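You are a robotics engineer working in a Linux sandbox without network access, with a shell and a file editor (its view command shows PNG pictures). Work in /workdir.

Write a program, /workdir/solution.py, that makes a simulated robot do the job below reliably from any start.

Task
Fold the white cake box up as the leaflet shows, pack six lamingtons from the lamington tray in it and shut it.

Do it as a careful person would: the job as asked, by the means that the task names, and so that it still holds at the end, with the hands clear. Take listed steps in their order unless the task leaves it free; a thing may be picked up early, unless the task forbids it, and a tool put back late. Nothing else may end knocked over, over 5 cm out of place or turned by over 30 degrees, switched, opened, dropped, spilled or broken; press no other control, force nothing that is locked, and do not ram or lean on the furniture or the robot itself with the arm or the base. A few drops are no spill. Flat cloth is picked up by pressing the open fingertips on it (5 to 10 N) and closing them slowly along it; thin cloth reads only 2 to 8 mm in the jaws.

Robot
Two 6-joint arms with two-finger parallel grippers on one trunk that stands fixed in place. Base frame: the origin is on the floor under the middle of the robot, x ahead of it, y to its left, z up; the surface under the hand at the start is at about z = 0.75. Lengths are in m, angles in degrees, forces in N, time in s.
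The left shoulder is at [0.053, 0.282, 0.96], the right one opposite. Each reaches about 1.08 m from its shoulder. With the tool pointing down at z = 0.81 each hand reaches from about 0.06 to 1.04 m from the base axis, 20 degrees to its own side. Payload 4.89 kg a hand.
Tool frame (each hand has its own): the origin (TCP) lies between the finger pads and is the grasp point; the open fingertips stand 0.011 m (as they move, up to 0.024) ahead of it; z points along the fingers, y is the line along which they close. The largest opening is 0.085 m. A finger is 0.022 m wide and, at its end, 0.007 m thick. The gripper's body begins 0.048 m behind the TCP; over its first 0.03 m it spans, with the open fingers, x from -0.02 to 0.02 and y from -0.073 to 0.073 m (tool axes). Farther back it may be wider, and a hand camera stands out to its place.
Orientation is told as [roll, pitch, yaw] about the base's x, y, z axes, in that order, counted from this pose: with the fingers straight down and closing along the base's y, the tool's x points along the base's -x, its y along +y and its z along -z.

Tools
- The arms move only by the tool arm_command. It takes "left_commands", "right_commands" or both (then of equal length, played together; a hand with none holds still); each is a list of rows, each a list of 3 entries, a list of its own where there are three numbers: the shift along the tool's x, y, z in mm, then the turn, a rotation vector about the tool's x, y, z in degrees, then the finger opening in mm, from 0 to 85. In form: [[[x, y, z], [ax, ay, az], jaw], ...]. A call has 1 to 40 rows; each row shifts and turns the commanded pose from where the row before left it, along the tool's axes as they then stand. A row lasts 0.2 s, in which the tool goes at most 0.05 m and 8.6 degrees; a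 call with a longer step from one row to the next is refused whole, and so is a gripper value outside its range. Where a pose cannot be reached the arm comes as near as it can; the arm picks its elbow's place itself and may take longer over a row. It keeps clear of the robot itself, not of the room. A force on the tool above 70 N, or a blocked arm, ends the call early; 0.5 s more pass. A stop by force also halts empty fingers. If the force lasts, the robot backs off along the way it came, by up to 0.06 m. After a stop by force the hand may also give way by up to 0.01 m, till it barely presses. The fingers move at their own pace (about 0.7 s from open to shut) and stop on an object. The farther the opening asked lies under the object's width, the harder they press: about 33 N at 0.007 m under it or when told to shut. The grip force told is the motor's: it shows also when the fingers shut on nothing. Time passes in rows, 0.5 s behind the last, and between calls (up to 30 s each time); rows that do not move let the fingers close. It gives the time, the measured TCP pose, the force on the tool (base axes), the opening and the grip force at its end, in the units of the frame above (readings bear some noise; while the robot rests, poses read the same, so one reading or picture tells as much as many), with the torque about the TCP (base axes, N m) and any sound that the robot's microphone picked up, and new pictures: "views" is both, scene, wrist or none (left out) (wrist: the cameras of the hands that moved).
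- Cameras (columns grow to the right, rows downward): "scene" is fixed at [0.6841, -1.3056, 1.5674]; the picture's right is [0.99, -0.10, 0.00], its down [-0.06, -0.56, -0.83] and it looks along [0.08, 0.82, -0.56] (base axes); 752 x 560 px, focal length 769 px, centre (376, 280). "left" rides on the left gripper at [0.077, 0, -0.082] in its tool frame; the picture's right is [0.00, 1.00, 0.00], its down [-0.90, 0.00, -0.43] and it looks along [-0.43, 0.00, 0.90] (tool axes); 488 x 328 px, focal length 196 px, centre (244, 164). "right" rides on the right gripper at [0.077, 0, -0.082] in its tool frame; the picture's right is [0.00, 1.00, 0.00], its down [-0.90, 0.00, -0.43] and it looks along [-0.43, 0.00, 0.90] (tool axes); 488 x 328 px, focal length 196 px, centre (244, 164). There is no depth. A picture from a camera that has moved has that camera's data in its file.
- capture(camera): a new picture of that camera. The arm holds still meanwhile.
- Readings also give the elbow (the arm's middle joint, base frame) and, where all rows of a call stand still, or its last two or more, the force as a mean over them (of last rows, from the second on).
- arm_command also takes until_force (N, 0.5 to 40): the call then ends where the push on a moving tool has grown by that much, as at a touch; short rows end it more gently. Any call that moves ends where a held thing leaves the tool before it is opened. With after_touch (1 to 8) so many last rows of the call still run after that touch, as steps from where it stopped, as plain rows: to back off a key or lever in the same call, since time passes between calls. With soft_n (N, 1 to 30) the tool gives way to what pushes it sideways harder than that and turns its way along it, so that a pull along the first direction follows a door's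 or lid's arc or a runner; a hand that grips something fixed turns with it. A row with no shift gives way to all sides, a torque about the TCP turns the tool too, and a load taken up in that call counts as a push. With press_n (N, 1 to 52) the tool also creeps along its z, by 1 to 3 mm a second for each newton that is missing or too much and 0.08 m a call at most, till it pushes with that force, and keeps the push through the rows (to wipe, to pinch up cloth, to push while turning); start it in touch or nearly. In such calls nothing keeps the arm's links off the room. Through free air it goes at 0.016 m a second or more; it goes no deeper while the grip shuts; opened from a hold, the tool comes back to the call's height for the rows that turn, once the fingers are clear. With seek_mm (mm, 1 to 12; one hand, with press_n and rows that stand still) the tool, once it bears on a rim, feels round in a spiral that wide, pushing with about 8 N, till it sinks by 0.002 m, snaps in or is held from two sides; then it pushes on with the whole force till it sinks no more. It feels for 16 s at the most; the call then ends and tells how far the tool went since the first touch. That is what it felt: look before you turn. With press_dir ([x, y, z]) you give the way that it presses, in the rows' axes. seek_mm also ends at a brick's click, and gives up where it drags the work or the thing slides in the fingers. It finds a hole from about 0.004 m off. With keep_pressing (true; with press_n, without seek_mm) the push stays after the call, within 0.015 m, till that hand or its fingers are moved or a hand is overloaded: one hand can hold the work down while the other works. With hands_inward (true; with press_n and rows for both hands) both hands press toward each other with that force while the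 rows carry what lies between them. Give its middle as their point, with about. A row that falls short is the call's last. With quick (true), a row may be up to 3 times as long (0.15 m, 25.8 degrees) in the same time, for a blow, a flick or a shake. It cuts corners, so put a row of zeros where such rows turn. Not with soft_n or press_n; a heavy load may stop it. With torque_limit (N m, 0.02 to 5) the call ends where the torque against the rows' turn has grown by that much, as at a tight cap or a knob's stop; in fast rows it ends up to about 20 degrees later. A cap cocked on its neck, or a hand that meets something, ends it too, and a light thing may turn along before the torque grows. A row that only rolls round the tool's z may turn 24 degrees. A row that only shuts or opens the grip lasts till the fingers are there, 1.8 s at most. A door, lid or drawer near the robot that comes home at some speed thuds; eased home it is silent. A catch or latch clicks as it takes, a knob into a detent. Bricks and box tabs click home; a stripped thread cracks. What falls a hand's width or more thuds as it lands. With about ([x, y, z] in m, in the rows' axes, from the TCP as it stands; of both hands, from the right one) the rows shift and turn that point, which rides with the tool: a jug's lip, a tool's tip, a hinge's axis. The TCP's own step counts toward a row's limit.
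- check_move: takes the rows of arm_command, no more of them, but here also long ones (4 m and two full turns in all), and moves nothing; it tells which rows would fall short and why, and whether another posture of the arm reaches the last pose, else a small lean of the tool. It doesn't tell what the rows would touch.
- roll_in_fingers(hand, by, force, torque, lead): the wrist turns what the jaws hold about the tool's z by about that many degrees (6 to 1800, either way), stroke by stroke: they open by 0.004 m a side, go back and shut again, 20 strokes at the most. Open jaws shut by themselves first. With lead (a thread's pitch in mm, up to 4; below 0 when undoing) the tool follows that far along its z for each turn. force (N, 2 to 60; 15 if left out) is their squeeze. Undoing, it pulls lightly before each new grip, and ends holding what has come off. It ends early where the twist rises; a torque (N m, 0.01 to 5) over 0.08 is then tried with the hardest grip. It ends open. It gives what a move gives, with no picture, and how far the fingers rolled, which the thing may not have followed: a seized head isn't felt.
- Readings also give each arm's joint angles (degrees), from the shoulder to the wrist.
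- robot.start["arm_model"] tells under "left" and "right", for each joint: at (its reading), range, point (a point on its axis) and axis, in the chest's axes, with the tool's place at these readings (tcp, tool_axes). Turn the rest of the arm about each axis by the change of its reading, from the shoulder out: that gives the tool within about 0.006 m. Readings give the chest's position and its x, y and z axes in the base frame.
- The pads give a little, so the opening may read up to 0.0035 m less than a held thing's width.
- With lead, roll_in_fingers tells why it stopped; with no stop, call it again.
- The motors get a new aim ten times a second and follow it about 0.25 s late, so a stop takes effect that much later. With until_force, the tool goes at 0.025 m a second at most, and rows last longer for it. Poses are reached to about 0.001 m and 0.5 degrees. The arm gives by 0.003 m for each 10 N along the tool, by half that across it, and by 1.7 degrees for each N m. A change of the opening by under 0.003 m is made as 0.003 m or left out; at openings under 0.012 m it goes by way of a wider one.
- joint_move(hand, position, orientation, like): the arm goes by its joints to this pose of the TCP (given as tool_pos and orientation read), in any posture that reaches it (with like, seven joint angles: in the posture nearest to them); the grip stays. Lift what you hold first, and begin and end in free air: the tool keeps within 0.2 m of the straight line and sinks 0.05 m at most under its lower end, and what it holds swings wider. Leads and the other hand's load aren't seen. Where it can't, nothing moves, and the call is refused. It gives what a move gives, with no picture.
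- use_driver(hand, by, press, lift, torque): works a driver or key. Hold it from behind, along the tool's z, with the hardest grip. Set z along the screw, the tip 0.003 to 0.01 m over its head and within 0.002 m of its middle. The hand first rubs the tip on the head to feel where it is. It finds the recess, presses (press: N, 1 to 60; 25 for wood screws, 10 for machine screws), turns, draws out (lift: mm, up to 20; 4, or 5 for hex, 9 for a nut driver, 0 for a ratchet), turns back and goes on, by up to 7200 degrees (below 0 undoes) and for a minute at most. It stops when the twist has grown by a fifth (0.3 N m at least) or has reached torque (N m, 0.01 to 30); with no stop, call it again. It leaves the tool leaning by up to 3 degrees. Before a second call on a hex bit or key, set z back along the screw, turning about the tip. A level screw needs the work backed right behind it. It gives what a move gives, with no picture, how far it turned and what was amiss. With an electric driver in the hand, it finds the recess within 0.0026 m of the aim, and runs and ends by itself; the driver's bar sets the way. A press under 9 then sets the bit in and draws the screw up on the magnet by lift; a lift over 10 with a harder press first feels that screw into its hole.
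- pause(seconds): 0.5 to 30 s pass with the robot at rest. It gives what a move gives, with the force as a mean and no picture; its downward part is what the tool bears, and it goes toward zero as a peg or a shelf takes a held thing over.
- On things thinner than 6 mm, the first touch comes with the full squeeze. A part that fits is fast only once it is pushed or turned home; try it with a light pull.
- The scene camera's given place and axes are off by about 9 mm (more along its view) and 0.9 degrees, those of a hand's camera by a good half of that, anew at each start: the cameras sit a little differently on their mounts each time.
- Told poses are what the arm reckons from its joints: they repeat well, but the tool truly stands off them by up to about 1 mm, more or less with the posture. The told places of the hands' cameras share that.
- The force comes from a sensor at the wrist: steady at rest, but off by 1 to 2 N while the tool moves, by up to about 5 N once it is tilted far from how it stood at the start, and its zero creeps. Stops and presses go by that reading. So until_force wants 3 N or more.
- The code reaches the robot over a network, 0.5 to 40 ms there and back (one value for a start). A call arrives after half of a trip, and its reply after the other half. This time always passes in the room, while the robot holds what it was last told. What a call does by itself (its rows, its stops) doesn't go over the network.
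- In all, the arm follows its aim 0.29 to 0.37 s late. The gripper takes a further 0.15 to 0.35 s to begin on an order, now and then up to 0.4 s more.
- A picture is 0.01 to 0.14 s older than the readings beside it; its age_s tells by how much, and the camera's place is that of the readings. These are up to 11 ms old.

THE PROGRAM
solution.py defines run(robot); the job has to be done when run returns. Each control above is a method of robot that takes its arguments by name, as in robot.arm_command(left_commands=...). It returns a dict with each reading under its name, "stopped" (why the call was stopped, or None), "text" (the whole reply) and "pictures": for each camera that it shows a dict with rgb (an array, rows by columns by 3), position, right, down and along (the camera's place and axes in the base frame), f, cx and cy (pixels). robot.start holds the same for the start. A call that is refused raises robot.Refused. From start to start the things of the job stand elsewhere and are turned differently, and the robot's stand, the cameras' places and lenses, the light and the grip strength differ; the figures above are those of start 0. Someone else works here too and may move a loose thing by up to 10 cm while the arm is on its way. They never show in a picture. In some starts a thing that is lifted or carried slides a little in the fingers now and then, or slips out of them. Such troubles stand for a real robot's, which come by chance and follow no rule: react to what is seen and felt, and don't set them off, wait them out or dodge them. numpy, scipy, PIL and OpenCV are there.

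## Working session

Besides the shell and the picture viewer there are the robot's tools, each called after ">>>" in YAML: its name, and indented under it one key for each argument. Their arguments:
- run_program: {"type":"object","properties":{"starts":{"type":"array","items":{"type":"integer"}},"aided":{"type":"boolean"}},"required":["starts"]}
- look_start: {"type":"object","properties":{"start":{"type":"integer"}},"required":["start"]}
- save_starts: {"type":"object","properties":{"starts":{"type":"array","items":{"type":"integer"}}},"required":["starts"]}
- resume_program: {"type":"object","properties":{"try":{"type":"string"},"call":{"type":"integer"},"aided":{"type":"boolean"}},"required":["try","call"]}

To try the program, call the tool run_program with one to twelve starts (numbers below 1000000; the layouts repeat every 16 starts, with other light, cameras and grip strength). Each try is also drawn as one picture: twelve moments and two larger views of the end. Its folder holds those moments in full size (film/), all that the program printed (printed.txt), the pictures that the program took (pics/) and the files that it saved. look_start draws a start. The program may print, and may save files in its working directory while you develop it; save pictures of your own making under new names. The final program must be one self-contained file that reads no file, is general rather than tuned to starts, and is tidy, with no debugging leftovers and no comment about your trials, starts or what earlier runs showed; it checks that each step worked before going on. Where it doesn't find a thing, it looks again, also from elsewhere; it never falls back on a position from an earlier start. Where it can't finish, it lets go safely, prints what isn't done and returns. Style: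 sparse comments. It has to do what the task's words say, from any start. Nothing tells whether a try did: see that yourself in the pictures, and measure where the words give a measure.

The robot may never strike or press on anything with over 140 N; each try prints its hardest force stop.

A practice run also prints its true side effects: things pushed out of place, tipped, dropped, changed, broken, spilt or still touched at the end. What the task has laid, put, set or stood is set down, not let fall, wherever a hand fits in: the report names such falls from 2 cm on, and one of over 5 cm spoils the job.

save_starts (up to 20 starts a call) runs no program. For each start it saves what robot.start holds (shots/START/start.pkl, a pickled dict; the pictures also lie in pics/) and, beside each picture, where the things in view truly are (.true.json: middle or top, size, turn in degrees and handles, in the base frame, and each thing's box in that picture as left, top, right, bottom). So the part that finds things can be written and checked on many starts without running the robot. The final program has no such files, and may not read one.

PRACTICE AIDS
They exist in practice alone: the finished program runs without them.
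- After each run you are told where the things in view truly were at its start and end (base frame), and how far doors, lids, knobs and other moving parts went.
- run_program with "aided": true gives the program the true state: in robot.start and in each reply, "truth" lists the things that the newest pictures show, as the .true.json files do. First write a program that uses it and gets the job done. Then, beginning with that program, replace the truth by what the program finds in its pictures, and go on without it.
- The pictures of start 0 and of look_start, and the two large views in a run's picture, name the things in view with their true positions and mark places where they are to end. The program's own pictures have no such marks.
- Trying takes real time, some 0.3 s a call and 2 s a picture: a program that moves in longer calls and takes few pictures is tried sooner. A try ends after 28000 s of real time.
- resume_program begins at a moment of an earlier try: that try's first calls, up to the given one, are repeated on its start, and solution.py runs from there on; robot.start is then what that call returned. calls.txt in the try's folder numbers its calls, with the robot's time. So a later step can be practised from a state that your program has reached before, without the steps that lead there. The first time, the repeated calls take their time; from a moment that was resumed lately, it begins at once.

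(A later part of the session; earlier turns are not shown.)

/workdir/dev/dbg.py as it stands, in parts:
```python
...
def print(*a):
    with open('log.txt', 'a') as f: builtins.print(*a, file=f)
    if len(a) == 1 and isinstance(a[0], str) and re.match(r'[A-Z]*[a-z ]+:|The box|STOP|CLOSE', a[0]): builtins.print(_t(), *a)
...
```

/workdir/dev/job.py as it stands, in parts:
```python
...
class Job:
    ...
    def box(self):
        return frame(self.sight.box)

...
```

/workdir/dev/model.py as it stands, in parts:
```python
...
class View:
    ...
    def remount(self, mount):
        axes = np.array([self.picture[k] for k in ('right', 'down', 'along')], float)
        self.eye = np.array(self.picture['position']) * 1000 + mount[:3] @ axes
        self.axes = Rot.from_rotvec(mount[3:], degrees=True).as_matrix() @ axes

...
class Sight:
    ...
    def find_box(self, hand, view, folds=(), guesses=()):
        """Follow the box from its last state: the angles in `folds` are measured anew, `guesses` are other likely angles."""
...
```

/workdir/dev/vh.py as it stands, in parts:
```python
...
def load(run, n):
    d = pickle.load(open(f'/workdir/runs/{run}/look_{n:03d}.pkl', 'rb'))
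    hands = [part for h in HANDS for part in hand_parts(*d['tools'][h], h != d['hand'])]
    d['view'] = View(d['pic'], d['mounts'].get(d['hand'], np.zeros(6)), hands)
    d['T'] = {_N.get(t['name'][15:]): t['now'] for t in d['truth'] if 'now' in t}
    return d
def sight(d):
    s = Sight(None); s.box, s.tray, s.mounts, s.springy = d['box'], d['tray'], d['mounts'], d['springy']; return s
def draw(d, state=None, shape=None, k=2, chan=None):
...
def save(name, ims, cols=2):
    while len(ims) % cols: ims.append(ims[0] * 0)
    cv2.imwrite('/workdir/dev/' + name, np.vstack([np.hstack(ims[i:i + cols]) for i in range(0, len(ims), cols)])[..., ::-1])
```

>>> run_program:
  starts: [1,8,9,10,11,12]
  aided: true

```text
start 1: the program ran to its end; ended at 723 s after 391 calls; force stops 0; side effects: none; picture: runs/050_start1/film.png
truly, at the start (base frame, m): white cake box middle [0.702, -0.242, 0.751], turned 151.0 degrees; lamington middle [0.732, 0.129, 0.769], turned -86.0 degrees; white cake box inside top [0.701, -0.243, 0.753], turned 151.0 degrees; lamington middle [0.808, 0.205, 0.769], turned -84.0 degrees; lamington middle [0.656, 0.206, 0.769], turned -87.0 degrees; lamington middle [0.808, 0.129, 0.769], turned -93.0 degrees; lamington middle [0.656, 0.13, 0.769], turned -95.0 degrees; lamington middle [0.732, 0.205, 0.769], turned -92.0 degrees; white cake box back wall middle [0.653, -0.33, 0.751], turned to -0.0 degrees (shut 90.0, open 0.0); white cake box left back ear middle [0.761, -0.39, 0.751], turned to 0.0 degrees (shut 90.0, open 0.0); white cake box right back ear middle [0.545, -0.268, 0.751], turned to 0.0 degrees (shut 90.0, open 0.0); white cake box lid middle [0.605, -0.415, 0.751], turned to -0.0 degrees (shut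 90.0, open 0.0); white cake box left side middle [0.811, -0.302, 0.751], turned to -0.0 degrees (shut 90.0, open 0.0); white cake box right side middle [0.594, -0.181, 0.751], turned to -0.0 degrees (shut 90.0, open 0.0); white cake box front wall middle [0.752, -0.153, 0.751], turned to -0.0 degrees (shut 90.0, open 0.0); white cake box left lid wing middle [0.702, -0.473, 0.751], turned to 0.0 degrees (shut 90.0, open 0.0)
truly, at the end (base frame, m): white cake box middle [0.709, -0.084, 0.751], turned 180.0 degrees; lamington middle [0.766, -0.12, 0.768], turned -90.0 degrees; white cake box inside top [0.709, -0.085, 0.753], turned 180.0 degrees; lamington middle [0.71, -0.118, 0.768], turned -89.0 degrees; lamington middle [0.652, -0.118, 0.768], turned -89.0 degrees; lamington middle [0.765, -0.067, 0.768], turned -89.0 degrees; lamington middle [0.709, -0.067, 0.768], turned -89.0 degrees; lamington middle [0.652, -0.067, 0.768], turned -89.0 degrees; lamington tray middle [0.732, 0.167, 0.756], turned -90.0 degrees; white cake box wall top middle [0.709, -0.013, 0.807], turned to 86.5 degrees (shut 90.0, open 0.0); white cake box front wall middle [0.709, -0.009, 0.779], turned to 89.5 degrees (shut 90.0, open 0.0); white cake box inner wall middle [0.709, -0.016, 0.78], turned to 92.8 degrees (shut 90.0, open 0.0); white cake box lid flap middle [0.709, -0.02, 0.783], turned to 89.8 degrees (shut 90.0, open 0.0); white cake box right lid wing middle [0.618, -0.085, 0.785], turned to 94.7 degrees (shut 90.0, open 0.0); white cake box right side middle [0.612, -0.083, 0.779], turned to 89.8 degrees (shut 90.0, open 0.0); white cake box lid middle [0.709, -0.088, 0.806], turned to 90.3 degrees (shut 90.0, open 0.0)
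truly, parts that move: white cake box back wall turns from 90 (shut) to 0 (open) degrees: -0 at the start, -0.1 to 90.4 on the way, 90 at the end; white cake box left back ear turns from 90 (shut) to 0 (open) degrees: 0 at the start, -1.3 to 152.5 on the way, 89.6 at the end; white cake box right back ear turns from 90 (shut) to 0 (open) degrees: 0 at the start, -0.7 to 152.9 on the way, 89.7 at the end; white cake box lid turns from 90 (shut) to 0 (open) degrees: -0 at the start, -1 to 90.3 on the way, 90.3 at the end; white cake box left side turns from 90 (shut) to 0 (open) degrees: -0 at the start, -0 to 135 on the way, 89 at the end; white cake box right side turns from 90 (shut) to 0 (open) degrees: -0 at the start, -0 to 134.6 on the way, 89.8 at the end; white cake box front wall turns from 90 (shut) to 0 (open) degrees: -0 at the start, -1.3 to 90.5 on the way, 89.5 at the end; white cake box left lid wing turns from 90 (shut) to 0 (open) degrees: 0 at the start, 0 to 163 on the way, 95.3 at the end
722s The box is folded, packed and shut.

start 8: the program ran to its end; ended at 789 s after 417 calls; force stops 1, the hardest at 70 N; side effects: none; picture: runs/050_start8/film.png
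truly, at the start (base frame, m): white cake box middle [0.807, -0.034, 0.751], turned -152.0 degrees; lamington middle [0.839, 0.321, 0.769], turned 0.0 degrees; white cake box inside top [0.808, -0.036, 0.753], turned -152.0 degrees; lamington middle [0.758, 0.251, 0.769], turned -1.0 degrees; lamington middle [0.768, 0.402, 0.769], turned 2.0 degrees; lamington middle [0.834, 0.246, 0.769], turned -9.0 degrees; lamington middle [0.844, 0.397, 0.769], turned -7.0 degrees; lamington middle [0.763, 0.327, 0.769], turned -6.0 degrees; white cake box right side middle [0.698, -0.092, 0.751], turned to -0.0 degrees (shut 90.0, open 0.0); white cake box right front ear middle [0.651, -0.004, 0.751], turned to -0.0 degrees (shut 90.0, open 0.0); white cake box right back ear middle [0.745, -0.181, 0.751], turned to 0.0 degrees (shut 90.0, open 0.0); lamington tray middle [0.801, 0.324, 0.756], turned -4.0 degrees; white cake box front wall middle [0.76, 0.056, 0.751], turned to -0.0 degrees (shut 90.0, open 0.0); white cake box wall top middle [0.745, 0.083, 0.751], turned to -0.0 degrees (shut 90.0, open 0.0); white cake box right lid wing middle [0.802, -0.265, 0.751], turned to 0.0 degrees (shut 90.0, open 0.0); white cake box inner wall middle [0.731, 0.11, 0.751], turned to -0.0 degrees (shut 90.0, open 0.0)
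truly, at the end (base frame, m): white cake box middle [0.709, -0.083, 0.751], turned -180.0 degrees; lamington middle [0.766, -0.119, 0.768], turned 0.0 degrees; white cake box inside top [0.709, -0.085, 0.753], turned -180.0 degrees; lamington middle [0.709, -0.118, 0.768], turned 1.0 degrees; lamington middle [0.652, -0.117, 0.768], turned -1.0 degrees; lamington middle [0.766, -0.066, 0.768], turned 1.0 degrees; lamington middle [0.709, -0.068, 0.768], turned 1.0 degrees; lamington middle [0.652, -0.066, 0.768], turned 1.0 degrees; lamington tray middle [0.801, 0.324, 0.756], turned -4.0 degrees; white cake box wall top middle [0.709, -0.012, 0.807], turned to 86.6 degrees (shut 90.0, open 0.0); white cake box front wall middle [0.709, -0.009, 0.779], turned to 89.5 degrees (shut 90.0, open 0.0); white cake box inner wall middle [0.709, -0.016, 0.78], turned to 92.6 degrees (shut 90.0, open 0.0); white cake box lid flap middle [0.709, -0.02, 0.782], turned to 89.7 degrees (shut 90.0, open 0.0); white cake box right lid wing middle [0.619, -0.086, 0.785], turned to 96.4 degrees (shut 90.0, open 0.0); white cake box right side middle [0.612, -0.084, 0.779], turned to 89.9 degrees (shut 90.0, open 0.0); white cake box lid middle [0.709, -0.088, 0.806], turned to 90.4 degrees (shut 90.0, open 0.0)
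truly, parts that move: white cake box right side turns from 90 (shut) to 0 (open) degrees: -0 at the start, -0.8 to 136.3 on the way, 89.9 at the end; white cake box right front ear turns from 90 (shut) to 0 (open) degrees: -0 at the start, -3.5 to 150.1 on the way, 89.6 at the end; white cake box right back ear turns from 90 (shut) to 0 (open) degrees: 0 at the start, -3.4 to 154.7 on the way, 87.4 at the end; white cake box front wall turns from 90 (shut) to 0 (open) degrees: -0 at the start, -1.4 to 90.5 on the way, 89.5 at the end; white cake box wall top turns from 90 (shut) to 0 (open) degrees: -0 at the start, -0 to 97.2 on the way, 86.6 at the end; white cake box right lid wing turns from 90 (shut) to 0 (open) degrees: 0 at the start, -1.6 to 164.6 on the way, 96.4 at the end; white cake box inner wall turns from 90 (shut) to 0 (open) degrees: -0 at the start, -0 to 109.5 on the way, 92.6 at the end; white cake box lid turns from 90 (shut) to 0 (open) degrees: 0 at the start, -0.9 to 90.4 on the way, 90.4 at the end
193s folding the back ears: stopped in row 10 (left hand): the force on the tool passed its limit at 70 N (the readings are from after the stop); the commanded pose is now the measured one
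789s The box is folded, packed and shut.

start 9: the program ran to its end; ended at 774 s after 405 calls; force stops 0; side effects: none; picture: runs/050_start9/film.png
truly, at the start (base frame, m): white cake box middle [0.819, -0.327, 0.751], turned 164.0 degrees; lamington middle [0.818, 0.094, 0.769], turned -101.0 degrees; white cake box inside top [0.818, -0.329, 0.753], turned 164.0 degrees; lamington middle [0.881, 0.007, 0.769], turned -102.0 degrees; lamington middle [0.731, 0.03, 0.769], turned -104.0 degrees; lamington middle [0.743, 0.105, 0.769], turned -96.0 degrees; lamington middle [0.806, 0.019, 0.769], turned -95.0 degrees; lamington middle [0.893, 0.082, 0.769], turned -93.0 degrees; white cake box right back ear middle [0.672, -0.388, 0.751], turned to 0.0 degrees (shut 90.0, open 0.0); white cake box right lid wing middle [0.654, -0.488, 0.751], turned to 0.0 degrees (shut 90.0, open 0.0); white cake box right side middle [0.7, -0.292, 0.751], turned to 0.0 degrees (shut 90.0, open 0.0); white cake box back wall middle [0.79, -0.425, 0.751], turned to -0.0 degrees (shut 90.0, open 0.0); white cake box lid middle [0.763, -0.517, 0.751], turned to 0.0 degrees (shut 90.0, open 0.0); white cake box right front ear middle [0.728, -0.196, 0.751], turned to -0.0 degrees (shut 90.0, open 0.0); white cake box lid flap middle [0.737, -0.605, 0.751], turned to 0.0 degrees (shut 90.0, open 0.0); white cake box front wall middle [0.848, -0.229, 0.751], turned to -0.0 degrees (shut 90.0, open 0.0)
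truly, at the end (base frame, m): white cake box middle [0.711, -0.158, 0.751], turned -180.0 degrees; white cake box right back ear middle [0.644, -0.229, 0.779], turned to 89.6 degrees (shut 90.0, open 0.0); white cake box back wall middle [0.711, -0.233, 0.779], turned to 89.5 degrees (shut 90.0, open 0.0); lamington tray middle [0.817, 0.054, 0.756], turned -101.0 degrees; white cake box lid middle [0.711, -0.164, 0.806], turned to 90.9 degrees (shut 90.0, open 0.0); white cake box right lid wing middle [0.622, -0.161, 0.785], turned to 96.4 degrees (shut 90.0, open 0.0); white cake box right side middle [0.615, -0.158, 0.779], turned to 90.0 degrees (shut 90.0, open 0.0); white cake box wall top middle [0.711, -0.087, 0.807], turned to 86.0 degrees (shut 90.0, open 0.0); white cake box front wall middle [0.711, -0.084, 0.779], turned to 89.5 degrees (shut 90.0, open 0.0); white cake box inner wall middle [0.711, -0.091, 0.78], turned to 93.2 degrees (shut 90.0, open 0.0); white cake box lid flap middle [0.711, -0.095, 0.782], turned to 89.2 degrees (shut 90.0, open 0.0); white cake box left side middle [0.808, -0.158, 0.779], turned to 89.3 degrees (shut 90.0, open 0.0)
truly, parts that move: white cake box right back ear turns from 90 (shut) to 0 (open) degrees: 0 at the start, -3.2 to 152.2 on the way, 89.6 at the end; white cake box right lid wing turns from 90 (shut) to 0 (open) degrees: 0 at the start, 0 to 164.7 on the way, 96.4 at the end; white cake box right side turns from 90 (shut) to 0 (open) degrees: 0 at the start, 0 to 136.1 on the way, 90 at the end; white cake box back wall turns from 90 (shut) to 0 (open) degrees: -0 at the start, -0.2 to 90.4 on the way, 89.5 at the end; white cake box lid turns from 90 (shut) to 0 (open) degrees: 0 at the start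, -1.1 to 90.9 on the way, 90.9 at the end; white cake box right front ear turns from 90 (shut) to 0 (open) degrees: -0 at the start, -3.2 to 149.2 on the way, 89.6 at the end; white cake box lid flap turns from 90 (shut) to 0 (open) degrees: 0 at the start, 0 to 111.8 on the way, 89.2 at the end; white cake box front wall turns from 90 (shut) to 0 (open) degrees: -0 at the start, -0.9 to 90.5 on the way, 89.5 at the end
774s The box is folded, packed and shut.

start 10: the program ran to its end; ended at 700 s after 382 calls; force stops 0; side effects: none; picture: runs/050_start10/film.png
truly, at the start (base frame, m): white cake box middle [0.73, -0.254, 0.751], turned 175.0 degrees; lamington middle [0.864, 0.128, 0.769], turned 32.0 degrees; white cake box inside top [0.73, -0.256, 0.753], turned 175.0 degrees; lamington middle [0.818, 0.189, 0.769], turned 41.0 degrees; lamington middle [0.757, 0.143, 0.769], turned 35.0 degrees; lamington middle [0.803, 0.082, 0.769], turned 40.0 degrees; lamington middle [0.712, 0.204, 0.769], turned 43.0 degrees; lamington middle [0.773, 0.25, 0.769], turned 34.0 degrees; white cake box right side middle [0.606, -0.242, 0.751], turned to -0.0 degrees (shut 90.0, open 0.0); white cake box right front ear middle [0.616, -0.143, 0.751], turned to -0.0 degrees (shut 90.0, open 0.0); white cake box right back ear middle [0.597, -0.342, 0.751], turned to 0.0 degrees (shut 90.0, open 0.0); white cake box front wall middle [0.739, -0.153, 0.751], turned to -0.0 degrees (shut 90.0, open 0.0); white cake box wall top middle [0.742, -0.122, 0.751], turned to -0.0 degrees (shut 90.0, open 0.0); white cake box back wall middle [0.72, -0.355, 0.751], turned to -0.0 degrees (shut 90.0, open 0.0); white cake box inner wall middle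 [0.745, -0.092, 0.751], turned to -0.0 degrees (shut 90.0, open 0.0); lamington tray middle [0.788, 0.166, 0.756], turned 37.0 degrees
truly, at the end (base frame, m): white cake box middle [0.708, -0.096, 0.751], turned 180.0 degrees; lamington middle [0.765, -0.126, 0.768], turned 0.0 degrees; white cake box inside top [0.708, -0.098, 0.753], turned 180.0 degrees; lamington middle [0.708, -0.128, 0.768], turned 0.0 degrees; lamington middle [0.65, -0.125, 0.768], turned 0.0 degrees; lamington middle [0.766, -0.076, 0.768], turned 1.0 degrees; lamington middle [0.708, -0.077, 0.768], turned -1.0 degrees; lamington middle [0.65, -0.075, 0.768], turned 0.0 degrees; white cake box lid flap middle [0.706, -0.346, 0.859], turned to 59.0 degrees (shut 90.0, open 0.0); white cake box right lid wing middle [0.617, -0.275, 0.827], turned to 95.8 degrees (shut 90.0, open 0.0); white cake box lid middle [0.707, -0.282, 0.806], turned to -1.2 degrees (shut 90.0, open 0.0); lamington tray middle [0.787, 0.168, 0.756], turned 37.0 degrees; white cake box left lid wing middle [0.797, -0.276, 0.827], turned to 94.4 degrees (shut 90.0, open 0.0); white cake box wall top middle [0.708, -0.025, 0.807], turned to 86.4 degrees (shut 90.0, open 0.0); white cake box front wall middle [0.708, -0.022, 0.779], turned to 89.5 degrees (shut 90.0, open 0.0); white cake box inner wall middle [0.708, -0.029, 0.78], turned to 92.8 degrees (shut 90.0, open 0.0)
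truly, parts that move: white cake box right side turns from 90 (shut) to 0 (open) degrees: -0 at the start, -0 to 134.9 on the way, 89.4 at the end; white cake box right front ear turns from 90 (shut) to 0 (open) degrees: -0 at the start, -1.2 to 150.8 on the way, 89.6 at the end; white cake box right back ear turns from 90 (shut) to 0 (open) degrees: 0 at the start, -1.2 to 154 on the way, 87.2 at the end; white cake box front wall turns from 90 (shut) to 0 (open) degrees: -0 at the start, -1.2 to 90.5 on the way, 89.5 at the end; white cake box wall top turns from 90 (shut) to 0 (open) degrees: -0 at the start, -0 to 97.1 on the way, 86.4 at the end; white cake box back wall turns from 90 (shut) to 0 (open) degrees: -0 at the start, -0.3 to 25.9 on the way, 25.9 at the end; white cake box inner wall turns from 90 (shut) to 0 (open) degrees: -0 at the start, -0 to 109.3 on the way, 92.8 at the end; white cake box right lid wing turns from 90 (shut) to 0 (open) degrees: 0 at the start, 0 to 163.7 on the way, 95.8 at the end
700s The box is folded, packed and shut.

start 11: the program ran to its end; ended at 768 s after 378 calls; force stops 0; side effects: none; picture: runs/050_start11/film.png
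truly, at the start (base frame, m): white cake box middle [0.712, -0.152, 0.751], turned -173.0 degrees; lamington middle [0.648, 0.213, 0.769], turned -121.0 degrees; white cake box inside top [0.712, -0.154, 0.753], turned -173.0 degrees; lamington middle [0.681, 0.281, 0.769], turned -113.0 degrees; lamington middle [0.818, 0.215, 0.769], turned -110.0 degrees; lamington middle [0.749, 0.248, 0.769], turned -118.0 degrees; lamington middle [0.785, 0.147, 0.769], turned -119.0 degrees; lamington middle [0.716, 0.18, 0.769], turned -112.0 degrees; white cake box right side middle [0.588, -0.167, 0.751], turned to 0.0 degrees (shut 90.0, open 0.0); white cake box right back ear middle [0.6, -0.266, 0.751], turned to 0.0 degrees (shut 90.0, open 0.0); white cake box right front ear middle [0.577, -0.067, 0.751], turned to -0.0 degrees (shut 90.0, open 0.0); white cake box back wall middle [0.723, -0.253, 0.751], turned to -0.0 degrees (shut 90.0, open 0.0); white cake box front wall middle [0.7, -0.051, 0.751], turned to -0.0 degrees (shut 90.0, open 0.0); white cake box right lid wing middle [0.623, -0.365, 0.751], turned to 0.0 degrees (shut 90.0, open 0.0); white cake box wall top middle [0.697, -0.021, 0.751], turned to -0.0 degrees (shut 90.0, open 0.0); white cake box inner wall middle [0.693, 0.01, 0.751], turned to -0.0 degrees (shut 90.0, open 0.0)
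truly, at the end (base frame, m): white cake box middle [0.712, -0.088, 0.751], turned -180.0 degrees; lamington middle [0.648, 0.213, 0.769], turned -121.0 degrees; white cake box inside top [0.712, -0.09, 0.753], turned -180.0 degrees; lamington middle [0.681, 0.281, 0.769], turned -113.0 degrees; lamington middle [0.818, 0.215, 0.769], turned -110.0 degrees; lamington middle [0.749, 0.248, 0.769], turned -118.0 degrees; lamington middle [0.785, 0.147, 0.769], turned -119.0 degrees; lamington middle [0.716, 0.18, 0.769], turned -112.0 degrees; white cake box lid flap middle [0.713, -0.364, 0.79], turned to 58.4 degrees (shut 90.0, open 0.0); lamington tray middle [0.733, 0.214, 0.756], turned -116.0 degrees; white cake box right lid wing middle [0.623, -0.287, 0.781], turned to 94.7 degrees (shut 90.0, open 0.0); white cake box lid middle [0.713, -0.286, 0.76], turned to 7.3 degrees (shut 90.0, open 0.0); white cake box wall top middle [0.712, -0.017, 0.807], turned to 87.6 degrees (shut 90.0, open 0.0); white cake box left lid wing middle [0.803, -0.286, 0.781], turned to 94.5 degrees (shut 90.0, open 0.0); white cake box front wall middle [0.712, -0.014, 0.779], turned to 89.5 degrees (shut 90.0, open 0.0); white cake box inner wall middle [0.712, -0.021, 0.78], turned to 91.7 degrees (shut 90.0, open 0.0)
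truly, parts that move: white cake box right side turns from 90 (shut) to 0 (open) degrees: 0 at the start, 0 to 133.4 on the way, 89.1 at the end; white cake box right back ear turns from 90 (shut) to 0 (open) degrees: 0 at the start, 0 to 138.9 on the way, 78.2 at the end; white cake box right front ear turns from 90 (shut) to 0 (open) degrees: -0 at the start, -0 to 151.3 on the way, 89.6 at the end; white cake box back wall turns from 90 (shut) to 0 (open) degrees: -0 at the start, -0 to 0.5 on the way, 0 at the end; white cake box front wall turns from 90 (shut) to 0 (open) degrees: -0 at the start, -1.5 to 90.5 on the way, 89.5 at the end; white cake box right lid wing turns from 90 (shut) to 0 (open) degrees: 0 at the start, 0 to 162 on the way, 94.7 at the end; white cake box wall top turns from 90 (shut) to 0 (open) degrees: -0 at the start, -0 to 97.3 on the way, 87.6 at the end; white cake box inner wall turns from 90 (shut) to 0 (open) degrees: -0 at the start, -0 to 101.1 on the way, 91.7 at the end
127s folding the sides: a side did not stay folded
176s folding the sides: a side did not stay folded
225s folding the sides: a side did not stay folded
654s raising the back wall: the back wall did not stay folded
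693s raising the back wall: the back wall did not stay folded
730s raising the back wall: the back wall did not stay folded
768s raising the back wall: the back wall did not stay folded
768s Not done: raising the back wall, packing, shutting the lid, putting the tray back

start 12: the program ran to its end; ended at 917 s after 501 calls; force stops 0; side effects: none; picture: runs/050_start12/film.png
truly, at the start (base frame, m): white cake box middle [0.832, -0.184, 0.751], turned -167.0 degrees; lamington middle [0.851, 0.137, 0.769], turned 103.0 degrees; white cake box inside top [0.832, -0.186, 0.753], turned -167.0 degrees; lamington middle [0.776, 0.124, 0.769], turned 98.0 degrees; lamington middle [0.688, 0.187, 0.769], turned 97.0 degrees; lamington middle [0.763, 0.199, 0.769], turned 104.0 degrees; lamington middle [0.838, 0.212, 0.769], turned 95.0 degrees; lamington middle [0.701, 0.112, 0.769], turned 106.0 degrees; white cake box right front ear middle [0.688, -0.116, 0.751], turned to -0.0 degrees (shut 90.0, open 0.0); white cake box right side middle [0.711, -0.213, 0.751], turned to 0.0 degrees (shut 90.0, open 0.0); lamington tray middle [0.77, 0.162, 0.756], turned 100.0 degrees; white cake box right back ear middle [0.734, -0.31, 0.751], turned to 0.0 degrees (shut 90.0, open 0.0); white cake box front wall middle [0.808, -0.085, 0.751], turned to -0.0 degrees (shut 90.0, open 0.0)
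truly, at the end (base frame, m): white cake box middle [0.71, -0.083, 0.751], turned -180.0 degrees; lamington middle [0.767, -0.116, 0.768], turned 90.0 degrees; white cake box inside top [0.71, -0.085, 0.753], turned -180.0 degrees; lamington middle [0.711, -0.114, 0.768], turned 89.0 degrees; lamington middle [0.653, -0.114, 0.768], turned 90.0 degrees; lamington middle [0.768, -0.065, 0.768], turned 89.0 degrees; lamington middle [0.711, -0.062, 0.768], turned 89.0 degrees; lamington middle [0.653, -0.063, 0.768], turned 89.0 degrees; lamington tray middle [0.77, 0.162, 0.756], turned 100.0 degrees; white cake box wall top middle [0.71, -0.012, 0.807], turned to 85.7 degrees (shut 90.0, open 0.0); white cake box front wall middle [0.71, -0.009, 0.779], turned to 89.5 degrees (shut 90.0, open 0.0); white cake box inner wall middle [0.71, -0.016, 0.78], turned to 93.5 degrees (shut 90.0, open 0.0); white cake box lid flap middle [0.71, -0.019, 0.784], turned to 90.3 degrees (shut 90.0, open 0.0); white cake box right lid wing middle [0.62, -0.085, 0.786], turned to 96.2 degrees (shut 90.0, open 0.0); white cake box right side middle [0.613, -0.083, 0.779], turned to 89.6 degrees (shut 90.0, open 0.0); white cake box lid middle [0.71, -0.088, 0.807], turned to 89.9 degrees (shut 90.0, open 0.0)
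truly, parts that move: white cake box right front ear turns from 90 (shut) to 0 (open) degrees: -0 at the start, -2.7 to 150 on the way, 89.6 at the end; white cake box right side turns from 90 (shut) to 0 (open) degrees: 0 at the start, -0.1 to 135.8 on the way, 89.6 at the end; white cake box right back ear turns from 90 (shut) to 0 (open) degrees: 0 at the start, -2.7 to 153.1 on the way, 87.1 at the end; white cake box front wall turns from 90 (shut) to 0 (open) degrees: -0 at the start, -1.1 to 90.5 on the way, 89.5 at the end; white cake box wall top turns from 90 (shut) to 0 (open) degrees: -0 at the start, -0 to 97.1 on the way, 85.7 at the end; white cake box right lid wing turns from 90 (shut) to 0 (open) degrees: 0 at the start, 0 to 164.2 on the way, 96.2 at the end; white cake box lid turns from 90 (shut) to 0 (open) degrees: 0 at the start, -1.1 to 89.9 on the way, 89.9 at the end; white cake box lid flap turns from 90 (shut) to 0 (open) degrees: 0 at the start, 0 to 111.1 on the way, 90.3 at the end
545s packing: the place for the lamington was not free
580s packing: the place for the lamington was not free
615s packing: the place for the lamington was not free
675s packing: the place for the lamington was not free
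710s packing: the place for the lamington was not free
917s The box is folded, packed and shut.
```

```bash
cd /workdir
echo S8; sed -n '/== fold_sides/,/== fold_front_ears/p' runs/050_start8/log.txt | cut -c1-170; echo S10; sed -n '/== shut/,$p' runs/050_start10/log.txt | cut -c1-170; echo S11; cat runs/050_start11/log.txt | cut -c1-170 | awk '/== make_room/,/== fold_front_ears/; /== fold_lid/,/Not done/' | head -70
```

```text
S8
== fold_sides
99s #21 r box 709 -202 93.0 sh0.80 err[-1.6 -0.3  0. ] s-=0/0 s+=0/0
109s #22 r box 710 -201 92.9 sh0.93 err[-0.9  0.7 -0.1]
  116s feel_table -0.5
  141s feel_table -2.7
163s #23 r box 712 -203 93.0 sh0.78 err[-1.  -0.3  0. ] s-=79/79 s+=79/80
== fold_back_ears
172s #24 r box 710 -202 93.3 sh0.84 err[-2.   0.1  0.3] e--=0/-0 e+-=0/-1 s-=79/79 s+=80/80
178s #25 r box 710 -202 93.2 sh0.86 err[-1.9  0.4  0.2] s-=79/79 s+=80/80
STOP stopped in row 10 (left hand): the force on the tool passed its limit at 70 N (the readings are from after the stop); the commanded pose is now the measured one
folding the back ears: stopped in row 10 (left hand): the force on the tool passed its limit at 70 N (the readings are from after the stop); the commanded pose is now the
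== fold_back_ears
196s #26 r box 708 -192 95.0 sh0.89 err[-1.5  0.3  1. ] e--=60/57 e+-=0/-1 s-=79/78 s+=80/80
202s #27 r box 708 -191 94.9 sh0.93 err[-1.1  0.5  0.9] s-=79/78 s+=80/80
230s #28 r box 708 -192 95.1 sh0.83 err[-1.8  0.   0.1] e--=87/87 e+-=87/87 s-=73/70 s+=71/70
== fold_front_ears
S10
== shut
648s #67 r box 707 -84 89.8 sh0.82 err[-0.7  1.8 -0.2] back=94 flap=90 lid=89
667s #68 r box 707 -93 88.8 sh0.72 err[-0.7  2.7 -1.2] back=94 flap=90 lid=89
679s #69 r box 707 -94 89.0 sh0.73 err[-1.3  2.4 -1. ] back=94 flap=90 lid=90
== return_tray
685s #70 tray 787 194 36.9 sh0.80 ([0.786, 0.192, 0.756], 37.0)
698s #71 tray 788 169 37.3 sh0.79 ([0.787, 0.168, 0.756], 37.0)
The box is folded, packed and shut.
S11
== make_room
4s #4 tray 726 211 64.6 sh0.91 ([0.733, 0.214, 0.756], -116.0)
== square_up
7s #5 r box 716 -149 97.4 sh0.88 err[3.8 3.  0.4]
18s #6 r box 712 -190 92.9 sh0.86 err[3.9 2.2 0.9]
mount right [-2.  -4.5  3.2 -0.2  0.5  0.2]
mount left [-0.7  4.4  5.1  0.7 -0.1 -1.1]
== fold_sides
56s #15 r box 706 -193 92.7 sh0.77 err[-2.1 -1.3  0.7] s-=0 s+=0/0
65s #16 r box 706 -192 92.7 sh0.89 err[-2.2  0.   0.7]
  71s feel_table -0.3
  72s force r [ -15.1 -164.6    2.1] F[ -1.  -16.6   0.5] j19.2
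  98s feel_table -2.5
  100s force r [-13.9 168.2  -2.8] F[-1.9 25.2  6. ] j19.2
121s #17 r box 704 -195 92.0 sh0.76 err[-3.6 -1.7  1. ] s-=79/79 s+=1/0
folding the sides: a side did not stay folded
== fold_sides
130s #18 r box 705 -194 92.0 sh0.76 err[-2.8 -0.9  1. ] s-=78/79 s+=1
139s #19 r box 705 -192 92.1 sh0.87 err[-3.   0.6  1.1] s-=80/79 s+=-2/0
  148s feel_table 0.6
  149s force r [-13.5 167.2  -0.4] F[-1.6 20.6  4.1] j19.6
170s #20 r box 706 -195 92.1 sh0.79 err[-1.8 -2.2  1.1] s-=79/79 s+=-0/0
folding the sides: a side did not stay folded
== fold_sides
179s #21 r box 705 -194 92.0 sh0.77 err[-3.  -1.2  1. ] s-=78/79 s+=0
188s #22 r box 704 -192 92.1 sh0.87 err[-3.8  0.7  1.1] s-=80/79 s+=-1/0
  197s feel_table -2.5
  198s force r [-13.2 166.7  -2.4] F[ 3.1 16.8  6.2] j19.6
  199s force r [-13.  166.7  -2.4] F[ 1.2 15.3  5.8] j19.6
219s #23 r box 706 -195 92.1 sh0.79 err[-1.8 -2.1  1.1] s-=79/79 s+=-0/0
folding the sides: a side did not stay folded
== fold_sides
228s #24 r box 705 -195 92.3 sh0.79 err[-3.4 -2.7  1.3] s-=79/79 s+=0
238s #25 r box 704 -192 92.3 sh0.88 err[-3.6  0.9  1.3] s-=80/79 s+=-1/0
  246s feel_table 0.6
269s #26 r box 709 -195 92.7 sh0.77 err[-1.9 -1.9  0.7] s-=79/79 s+=79/78
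== fold_back_ears
277s #27 r box 707 -192 93.0 sh0.83 err[-3.5 -0.3  1. ] e--=0/-1 e+-=0/0 s-=79/79 s+=79/78
284s #28 r box 707 -192 92.9 sh0.84 err[-3.4  0.1  0.9] s-=80/79 s+=79/78
311s #29 r box 700 -177 94.0 sh0.77 err[-2.6  0.1  1. ] e--=74/79 e+-=87 s-=74/72 s+=74/74
== fold_front_ears
== fold_lid_flaps
508s #42 r box 703 -199 90.8 sh0.87 err[-5.5 -1.9  0.8] w-=0/0 w+=0/0 flap=0/0
515s #43 r box 707 -196 90.3 sh0.70 err[-0.8  0.6  0.3]
531s #44 r box 710 -86 90.2 sh0.74 err[-1.   0.9  0.2]
536s #45 r box 704 -87 91.2 sh0.84 err[-6.8 -0.1  1.2]
542s #46 r box 706 -87 90.8 sh0.99 err[-5.3 -0.1  0.8]
  550s feel_table -0.3
  574s feel_table -0.4
594s #47 r box 707 -89 90.7 sh0.76 err[-4.9 -1.7  0.7] w-=94/95 w+=94/95
  599s feel_table -0.2
614s #48 r box 706 -87 91.1 sh0.75 err[-6.2  0.2  1.1] flap=59/58
== raise_back
621s #49 r box 709 -86 90.4 sh0.69 err[-1.7  0.5  0.4] back=0/-0
628s #50 r box 709 -85 90.4 sh0.66 err[-1.8  0.5  0.4]
649s #51 r box 708 -86 91.0 sh0.68 err[-3.  -0.2  1. ] back=0 lid=4
raising the back wall: the back wall did not stay folded
== raise_back
657s #52 r box 709 -87 90.9 sh0.67 err[-2.5 -1.   0.9] back=-2/-0 lid=8/7
663s #53 r box 708 -87 91.1 sh0.67 err[-3.3 -1.2  1.1] back=-3 lid=9
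687s #54 r box 709 -86 90.7 sh0.56 err[-2.8  1.3  0.7] back=1 lid=29
raising the back wall: the back wall did not stay folded
== raise_back
695s #55 r box 708 -87 91.1 sh0.64 err[-2.5  0.2  1.1] back=-4/0 lid=12/7
702s #56 r box 708 -88 91.1 sh0.63 err[-3.7 -1.1  1.1] back=-3 lid=10
724s #57 r box 708 -87 91.2 sh0.51 err[-4.  -0.   1.2] back=2 lid=29
raising the back wall: the back wall did not stay folded
== raise_back
732s #58 r box 710 -89 90.9 sh0.67 err[-2.3 -0.9  0.9] back=-3/0 lid=11/7
738s #59 r box 709 -88 91.0 sh0.70 err[-3.3 -0.3  1. ] back=-2 lid=10
```

```bash
cd /workdir; sed -n '/== raise_back/,/== shut/p' runs/050_start12/log.txt | cut -c1-130 | head -60; grep mount runs/050*/log.txt
```

```text
== raise_back
476s #39 r box 710 -85 90.1 sh0.57 err[ 0.8 -0.8  0.1] back=0/-0
482s #40 r box 709 -86 90.1 sh0.59 err[ 0.5 -1.8  0.1]
504s #41 r box 709 -86 90.3 sh0.69 err[ 0.4 -1.2  0.3] back=18 lid=7
== pack
514s #42 l box 710 -85 89.8 sh0.84 err[ 0.6  0.3 -0.2] back=19 lid=6
  529s pick #44 [702.3 112.1 754. ] 105 j60 -> [0. 0. 0.] 0 grip 2.5 j36.7
532s #45 r box 702 -90 89.6 sh0.52 err[-7.4 -4.6 -0.4] back=29/26 lid=-3
  541s set_down True z14.9
packing: the place for the lamington was not free
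== pack
548s #46 l box 710 -86 89.8 sh0.82 err[ 0.6 -0.5 -0.2] back=22 lid=1
  564s pick #48 [703.1 113.8 754. ] 100 j60 -> [ 0.  -1.5  0. ] 6 grip 1.5 j36.7
568s #49 r box 702 -90 89.5 sh0.52 err[-6.9 -4.7 -0.5] back=30/26 lid=-5
  576s set_down True z16.4
packing: the place for the lamington was not free
== pack
584s #50 l box 709 -84 89.8 sh0.86 err[ 0.3  1.  -0.2] back=22 lid=0
  599s pick #52 [703.8 113.3 754. ] 105 j60 -> [0. 0. 0.] 0 grip 1.2 j36.7
602s #53 r box 702 -90 89.5 sh0.52 err[-6.8 -5.1 -0.5] back=31/26 lid=-5
  611s set_down True z15.2
packing: the place for the lamington was not free
== pack
618s #54 l box 710 -85 89.6 sh0.75 err[ 0.7 -0.4 -0.4] back=23 lid=-1
  634s pick #56 [705.1 114.  754. ] 105 j60 -> [0. 0. 0.] 0 grip 1.5 j36.4
637s #57 r box 710 -86 90.2 sh0.69 err[ 1.4 -0.9  0.2] back=18/26 lid=8
  643s set_down True z15.8
645s #58 l box 709 -84 89.7 sh0.86 err[ 0.2  0.6 -0.3] back=22 lid=1
  658s pick #60 [776.  124.3 754. ] 100 j60 -> [1.5 0.  0. ] -6 grip 2.6 j37.1
661s #61 r box 702 -91 89.5 sh0.63 err[-6.9 -5.8 -0.5] back=29/26 lid=-3
  670s set_down True z15.1
packing: the place for the lamington was not free
== pack
678s #62 l box 710 -85 89.7 sh0.82 err[ 0.7 -0.  -0.3] back=22 lid=1
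  693s pick #64 [779. 123. 754.] 95 j60 -> [0. 0. 0.] 0 grip 2.7 j36.7
696s #65 r box 702 -91 89.6 sh0.58 err[-7.4 -6.4 -0.4] back=29/26 lid=-2
  706s set_down True z15.1
packing: the place for the lamington was not free
== pack
713s #66 l box 710 -85 89.7 sh0.82 err[ 0.7 -0.3 -0.3] back=22 lid=1
  729s pick #68 [779.9 123.9 754. ] 100 j60 -> [ 0.  -1.5  0. ] -6 grip 0.7 j36.4
732s #69 r box 711 -85 89.9 sh0.72 err[ 2.1  0.2 -0.1] back=19/26 lid=7
  739s set_down True z15.2
741s #70 l box 710 -85 89.7 sh0.85 err[ 0.6  0.1 -0.3] back=20 lid=3
  754s pick #72 [850.  137.1 754. ] 105 j60 -> [1.5 0.  0. ] 0 grip 2.3 j37.1
758s #73 r box 707 -88 91.3 sh0.57 err[-2.1 -2.6  1.3] back=17/26 lid=11
  764s set_down True z15.7
766s #74 l box 709 -85 89.7 sh0.83 err[ 0.3  0.3 -0.3] back=20 lid=4
  779s pick #76 [690.8 187.4 754. ] 95 j60 -> [-1.5  0.   0. ] 0 grip 2.5 j36.7
782s #77 r box 707 -87 91.3 sh0.58 err[-1.8 -1.6  1.3] back=16 lid=10
  789s set_down True z16.1
791s #78 l box 710 -85 89.5 sh0.84 err[ 1.   0.5 -0.5] back=19 lid=5
  805s pick #80 [765.5 197.3 754. ] 100 j60 -> [0.  1.5 0. ] 6 grip 2.1 j36.7
808s #81 r box 704 -85 92.5 sh0.49 err[-5.4 -0.   2.5] back=16 lid=9
  814s set_down True z15.6
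816s #82 l box 710 -85 89.6 sh0.82 err[ 0.8  0.3 -0.4] back=19 lid=5
  823s pick #84 [839.6 210.3 754. ] 95 j60 -> NONE
826s #85 l box 709 -85 89.6 sh0.84 err[ 0.4 -0.1 -0.4] back=20 lid=5
  840s pick #87 [756.2 215.2 754. ] 90 j60 -> [ 0.  -1.5  0. ] 0 grip 2.2 j36.7
844s #88 r box 703 -89 89.4 sh0.53 err[-6.3 -3.6 -0.6] back=30 lid=-5
runs/050_start1/log.txt:mount right [  2.3   1.8 -10.1  -0.    0.4   0.3]
runs/050_start1/log.txt:mount left [-2.3 -6.7  2.8  0.   0.6  0.2]
runs/050_start10/log.txt:mount right [ 6.3 -1.6 11.2 -0.1  0.2  0.6]
runs/050_start10/log.txt:mount left [ 0.7 -2.3  9.3  0.2  0.3  0.2]
runs/050_start11/log.txt:mount right [-2.  -4.5  3.2 -0.2  0.5  0.2]
runs/050_start11/log.txt:mount left [-0.7  4.4  5.1  0.7 -0.1 -1.1]
runs/050_start12/log.txt:mount right [ 0.6  1.5 -0.9  0.3 -0.2 -0.1]
runs/050_start12/log.txt:mount left [-0.1  1.4 16.6  0.3  0.3 -0.1]
runs/050_start8/log.txt:mount right [ 0.1  1.9  2.8 -0.3  0.3  0. ]
runs/050_start8/log.txt:mount left [-4.4  0.2 -3.2 -0.1  0.5 -0.2]
runs/050_start9/log.txt:mount right [2.2 1.2 3.8 0.1 0.1 0.8]
runs/050_start9/log.txt:mount left [ 4.8 -1.3  4.5  0.1  0.1 -0.4]
```

```bash
cd /workdir; cat > /tmp/a.py <<'EOF'
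exec(open('/workdir/dev/vh.py').read())
ims=[]
M=load('050_start11',16)['mounts']
for n in (7,8,9,10,16,46):
    d=load('050_start11',n); d['view'].remount(M[d['hand']]); d['mounts']=M; s=sight(d); s.find_box(d['hand'],d['view']); ims.append(draw(d,s.box))
    print(n,d['hand'],d['pic']['f'],d['pic']['cx'],d['pic']['cy'],{k:round(s.box[k],1) for k in ('x','y','yaw')},[(t['centre'],t['yaw']) for t in d['truth'] if t['name']=='white cake box'])
save('o.png',ims)
EOF
python3 /tmp/a.py
```

```text
7 right 195.6 244.0 164.0 {'x': np.float64(705.7), 'y': np.float64(-191.0), 'yaw': np.float64(93.0)} [([0.708, -0.192, 0.752], -178.0)]
8 right 195.6 244.0 164.0 {'x': np.float64(706.2), 'y': np.float64(-193.3), 'yaw': np.float64(92.6)} [([0.708, -0.192, 0.752], -178.0)]
9 right 195.6 244.0 164.0 {'x': np.float64(705.7), 'y': np.float64(-191.6), 'yaw': np.float64(92.9)} [([0.708, -0.192, 0.752], -178.0)]
10 right 195.6 244.0 164.0 {'x': np.float64(706.2), 'y': np.float64(-192.0), 'yaw': np.float64(92.8)} [([0.708, -0.192, 0.752], -178.0)]
16 right 195.6 244.0 164.0 {'x': np.float64(705.8), 'y': np.float64(-192.0), 'yaw': np.float64(92.7)} [([0.708, -0.192, 0.751], -178.0)]
46 right 195.6 244.0 164.0 {'x': np.float64(705.7), 'y': np.float64(-87.1), 'yaw': np.float64(90.8)} [([0.711, -0.087, 0.752], 180.0)]
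```

View /workdir/dev/o.png

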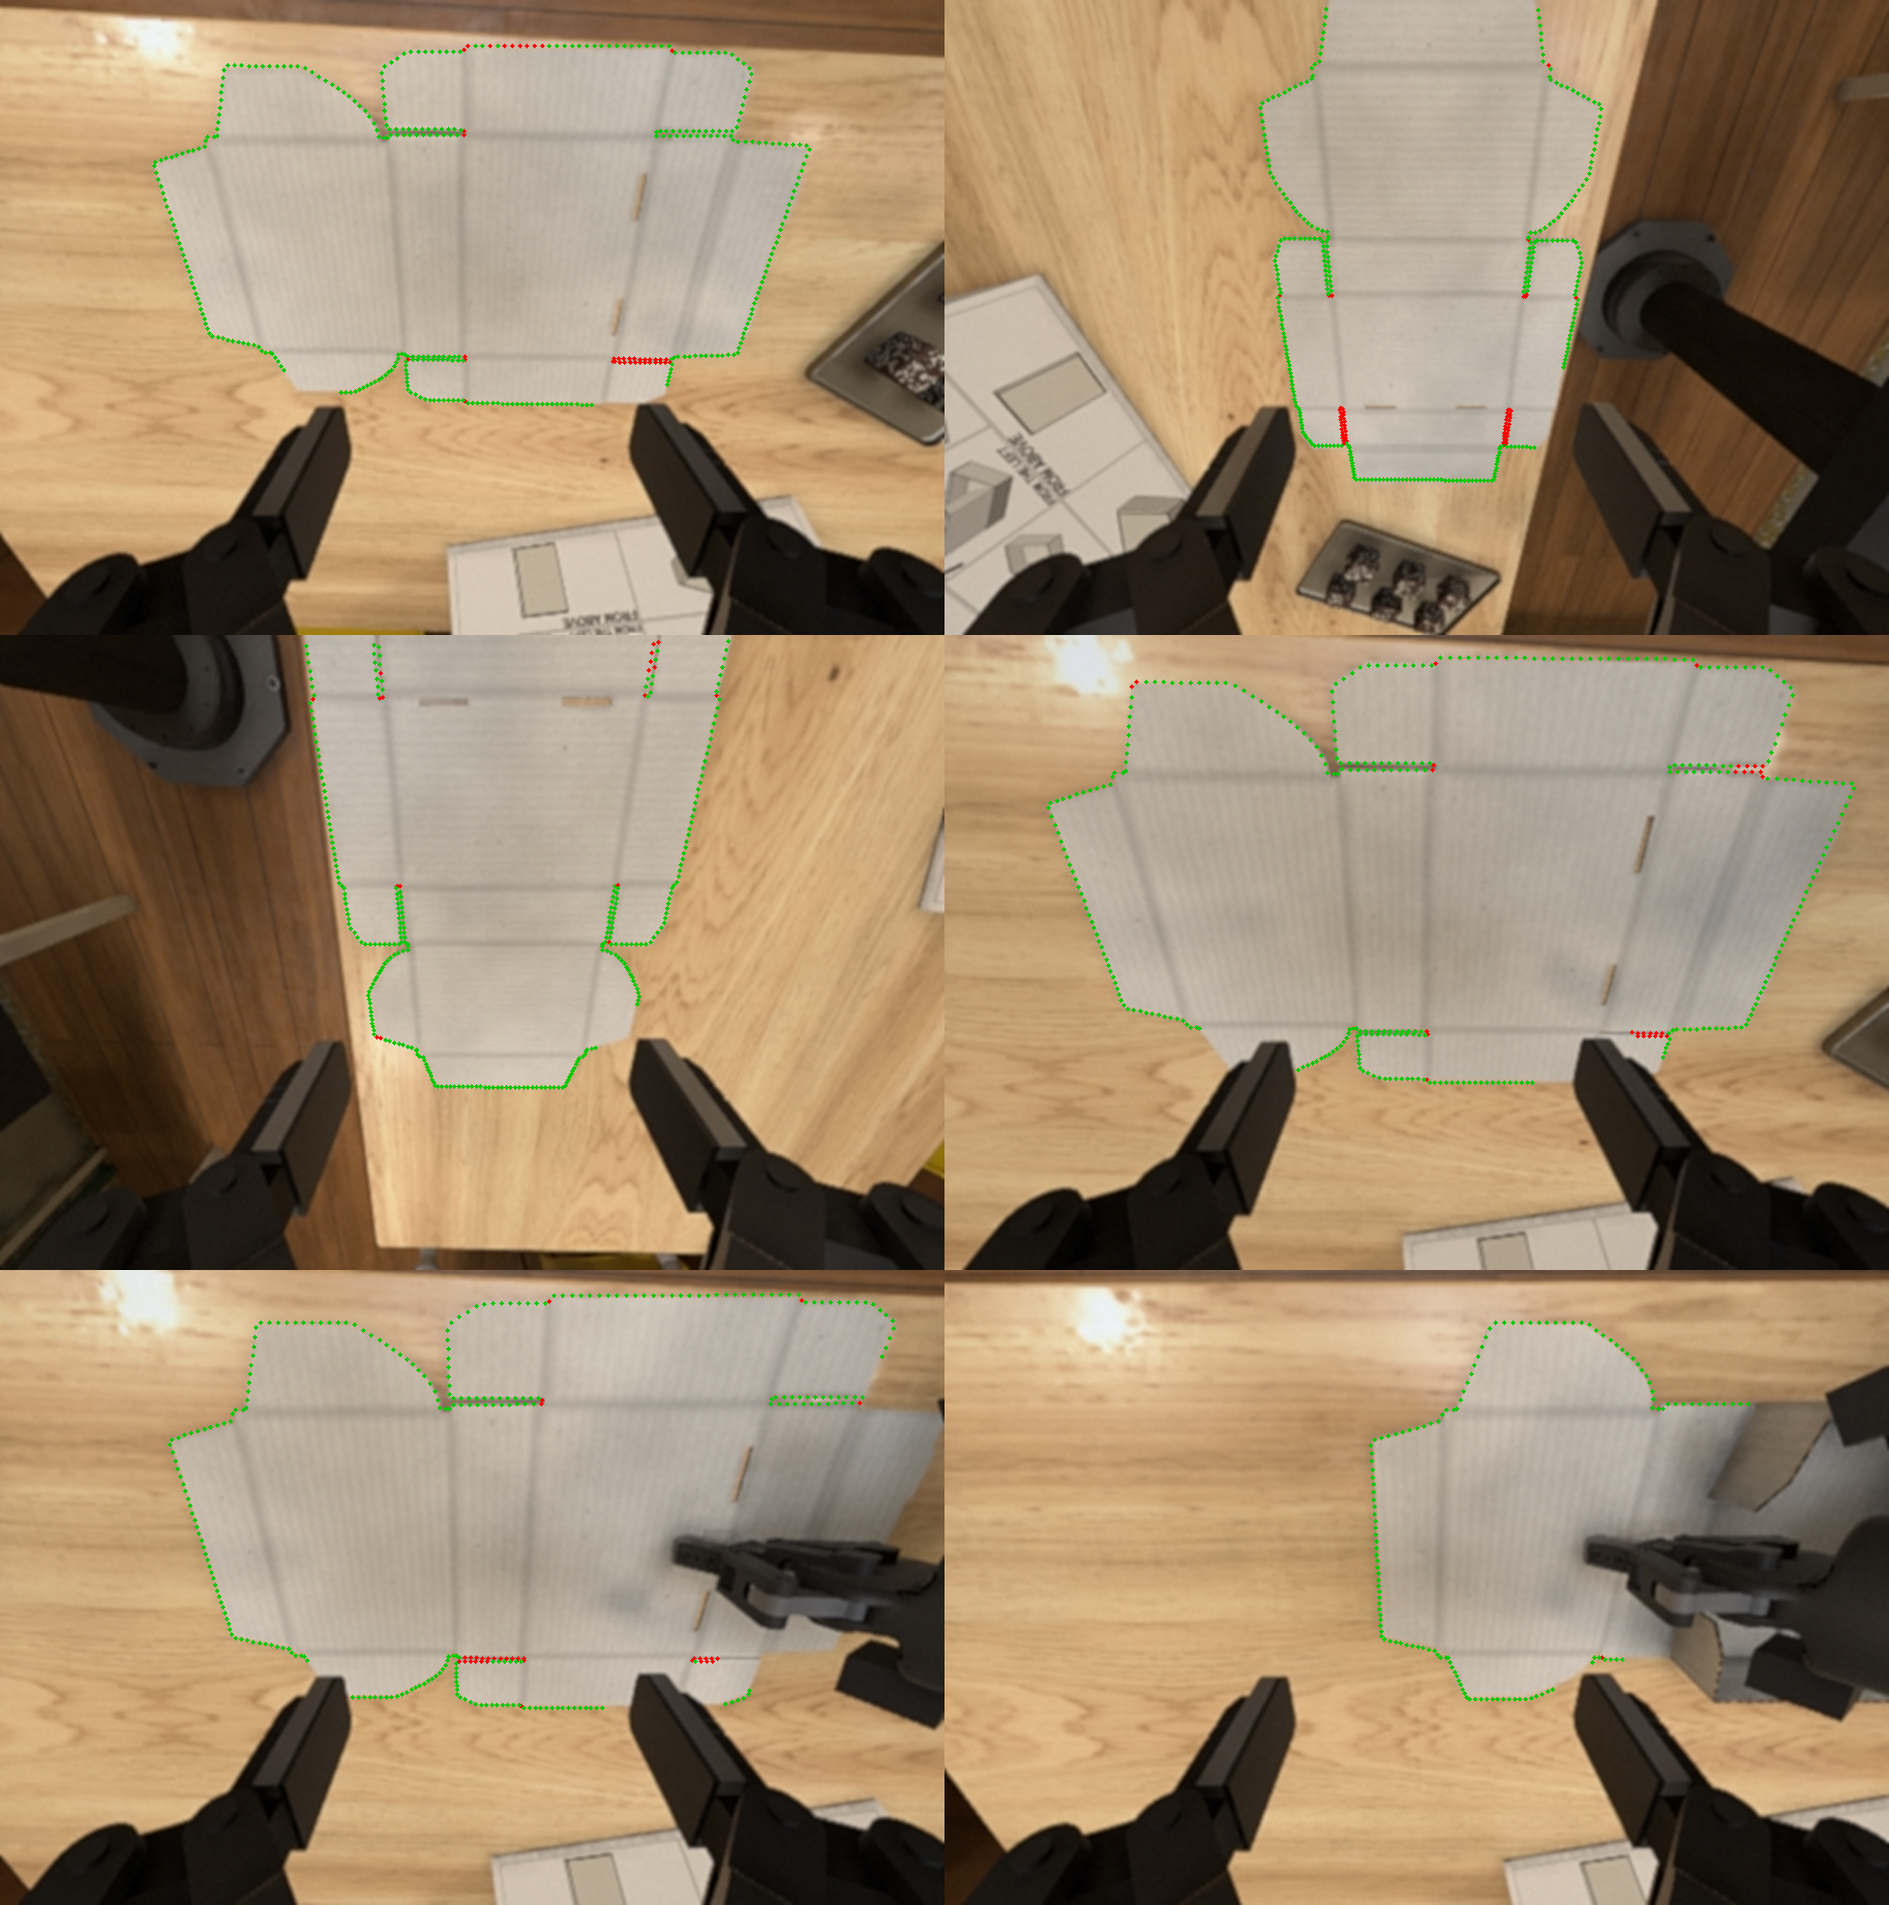

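```bash
cd /workdir; awk '$2>170 && $2<197' runs/050_start8/calls.txt | tr '\n' ';'; echo; awk '$2>277 && $2<312' runs/050_start11/calls.txt | tr '\n' ';'; python3 - <<'EOF'
import pickle
for r,n in (('050_start8',25),('050_start11',28),('050_start9',21),('050_start1',23)):
    d=pickle.load(open(f'runs/{r}/look_{n:03d}.pkl','rb')); print(r,d['tag'],d['time'],d['tools']['left'][0],d['tools']['left'][2])
EOF
```

```text
92 171.5 s arm_command;93 171.5 s capture;94 174.9 s arm_command;95 176.2 s arm_command;96 178.1 s arm_command;97 178.1 s capture;98 179.5 s arm_command;99 182.8 s arm_command;100 183.9 s arm_command;101 186.3 s arm_command;102 187.8 s arm_command;103 190.2 s arm_command;104 193.3 s arm_command;105 195.9 s arm_command;106 195.9 s capture;
130 277.4 s arm_command;131 277.4 s capture;132 280.6 s arm_command;133 281.8 s arm_command;134 283.7 s arm_command;135 283.7 s capture;136 285.1 s arm_command;137 288.4 s arm_command;138 289.4 s arm_command;139 292.5 s arm_command;140 296.0 s pause;141 297.6 s arm_command;142 299.7 s arm_command;143 300.7 s arm_command;144 303.8 s arm_command;145 307.3 s pause;146 308.9 s arm_command;147 310.6 s arm_command;148 310.6 s capture;050_start8 fold_back_ears 178.1 [ 705.7 -155.6  776.1] 0.0
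050_start11 fold_back_ears 283.7 [ 701.9 -146.2  776.3] 0.0
050_start9 fold_back_ears 168.1 [ 713.6 -156.9  776.4] 0.0
050_start1 fold_back_ears 195.3 [ 712.2 -150.   774.6] 0.0
```

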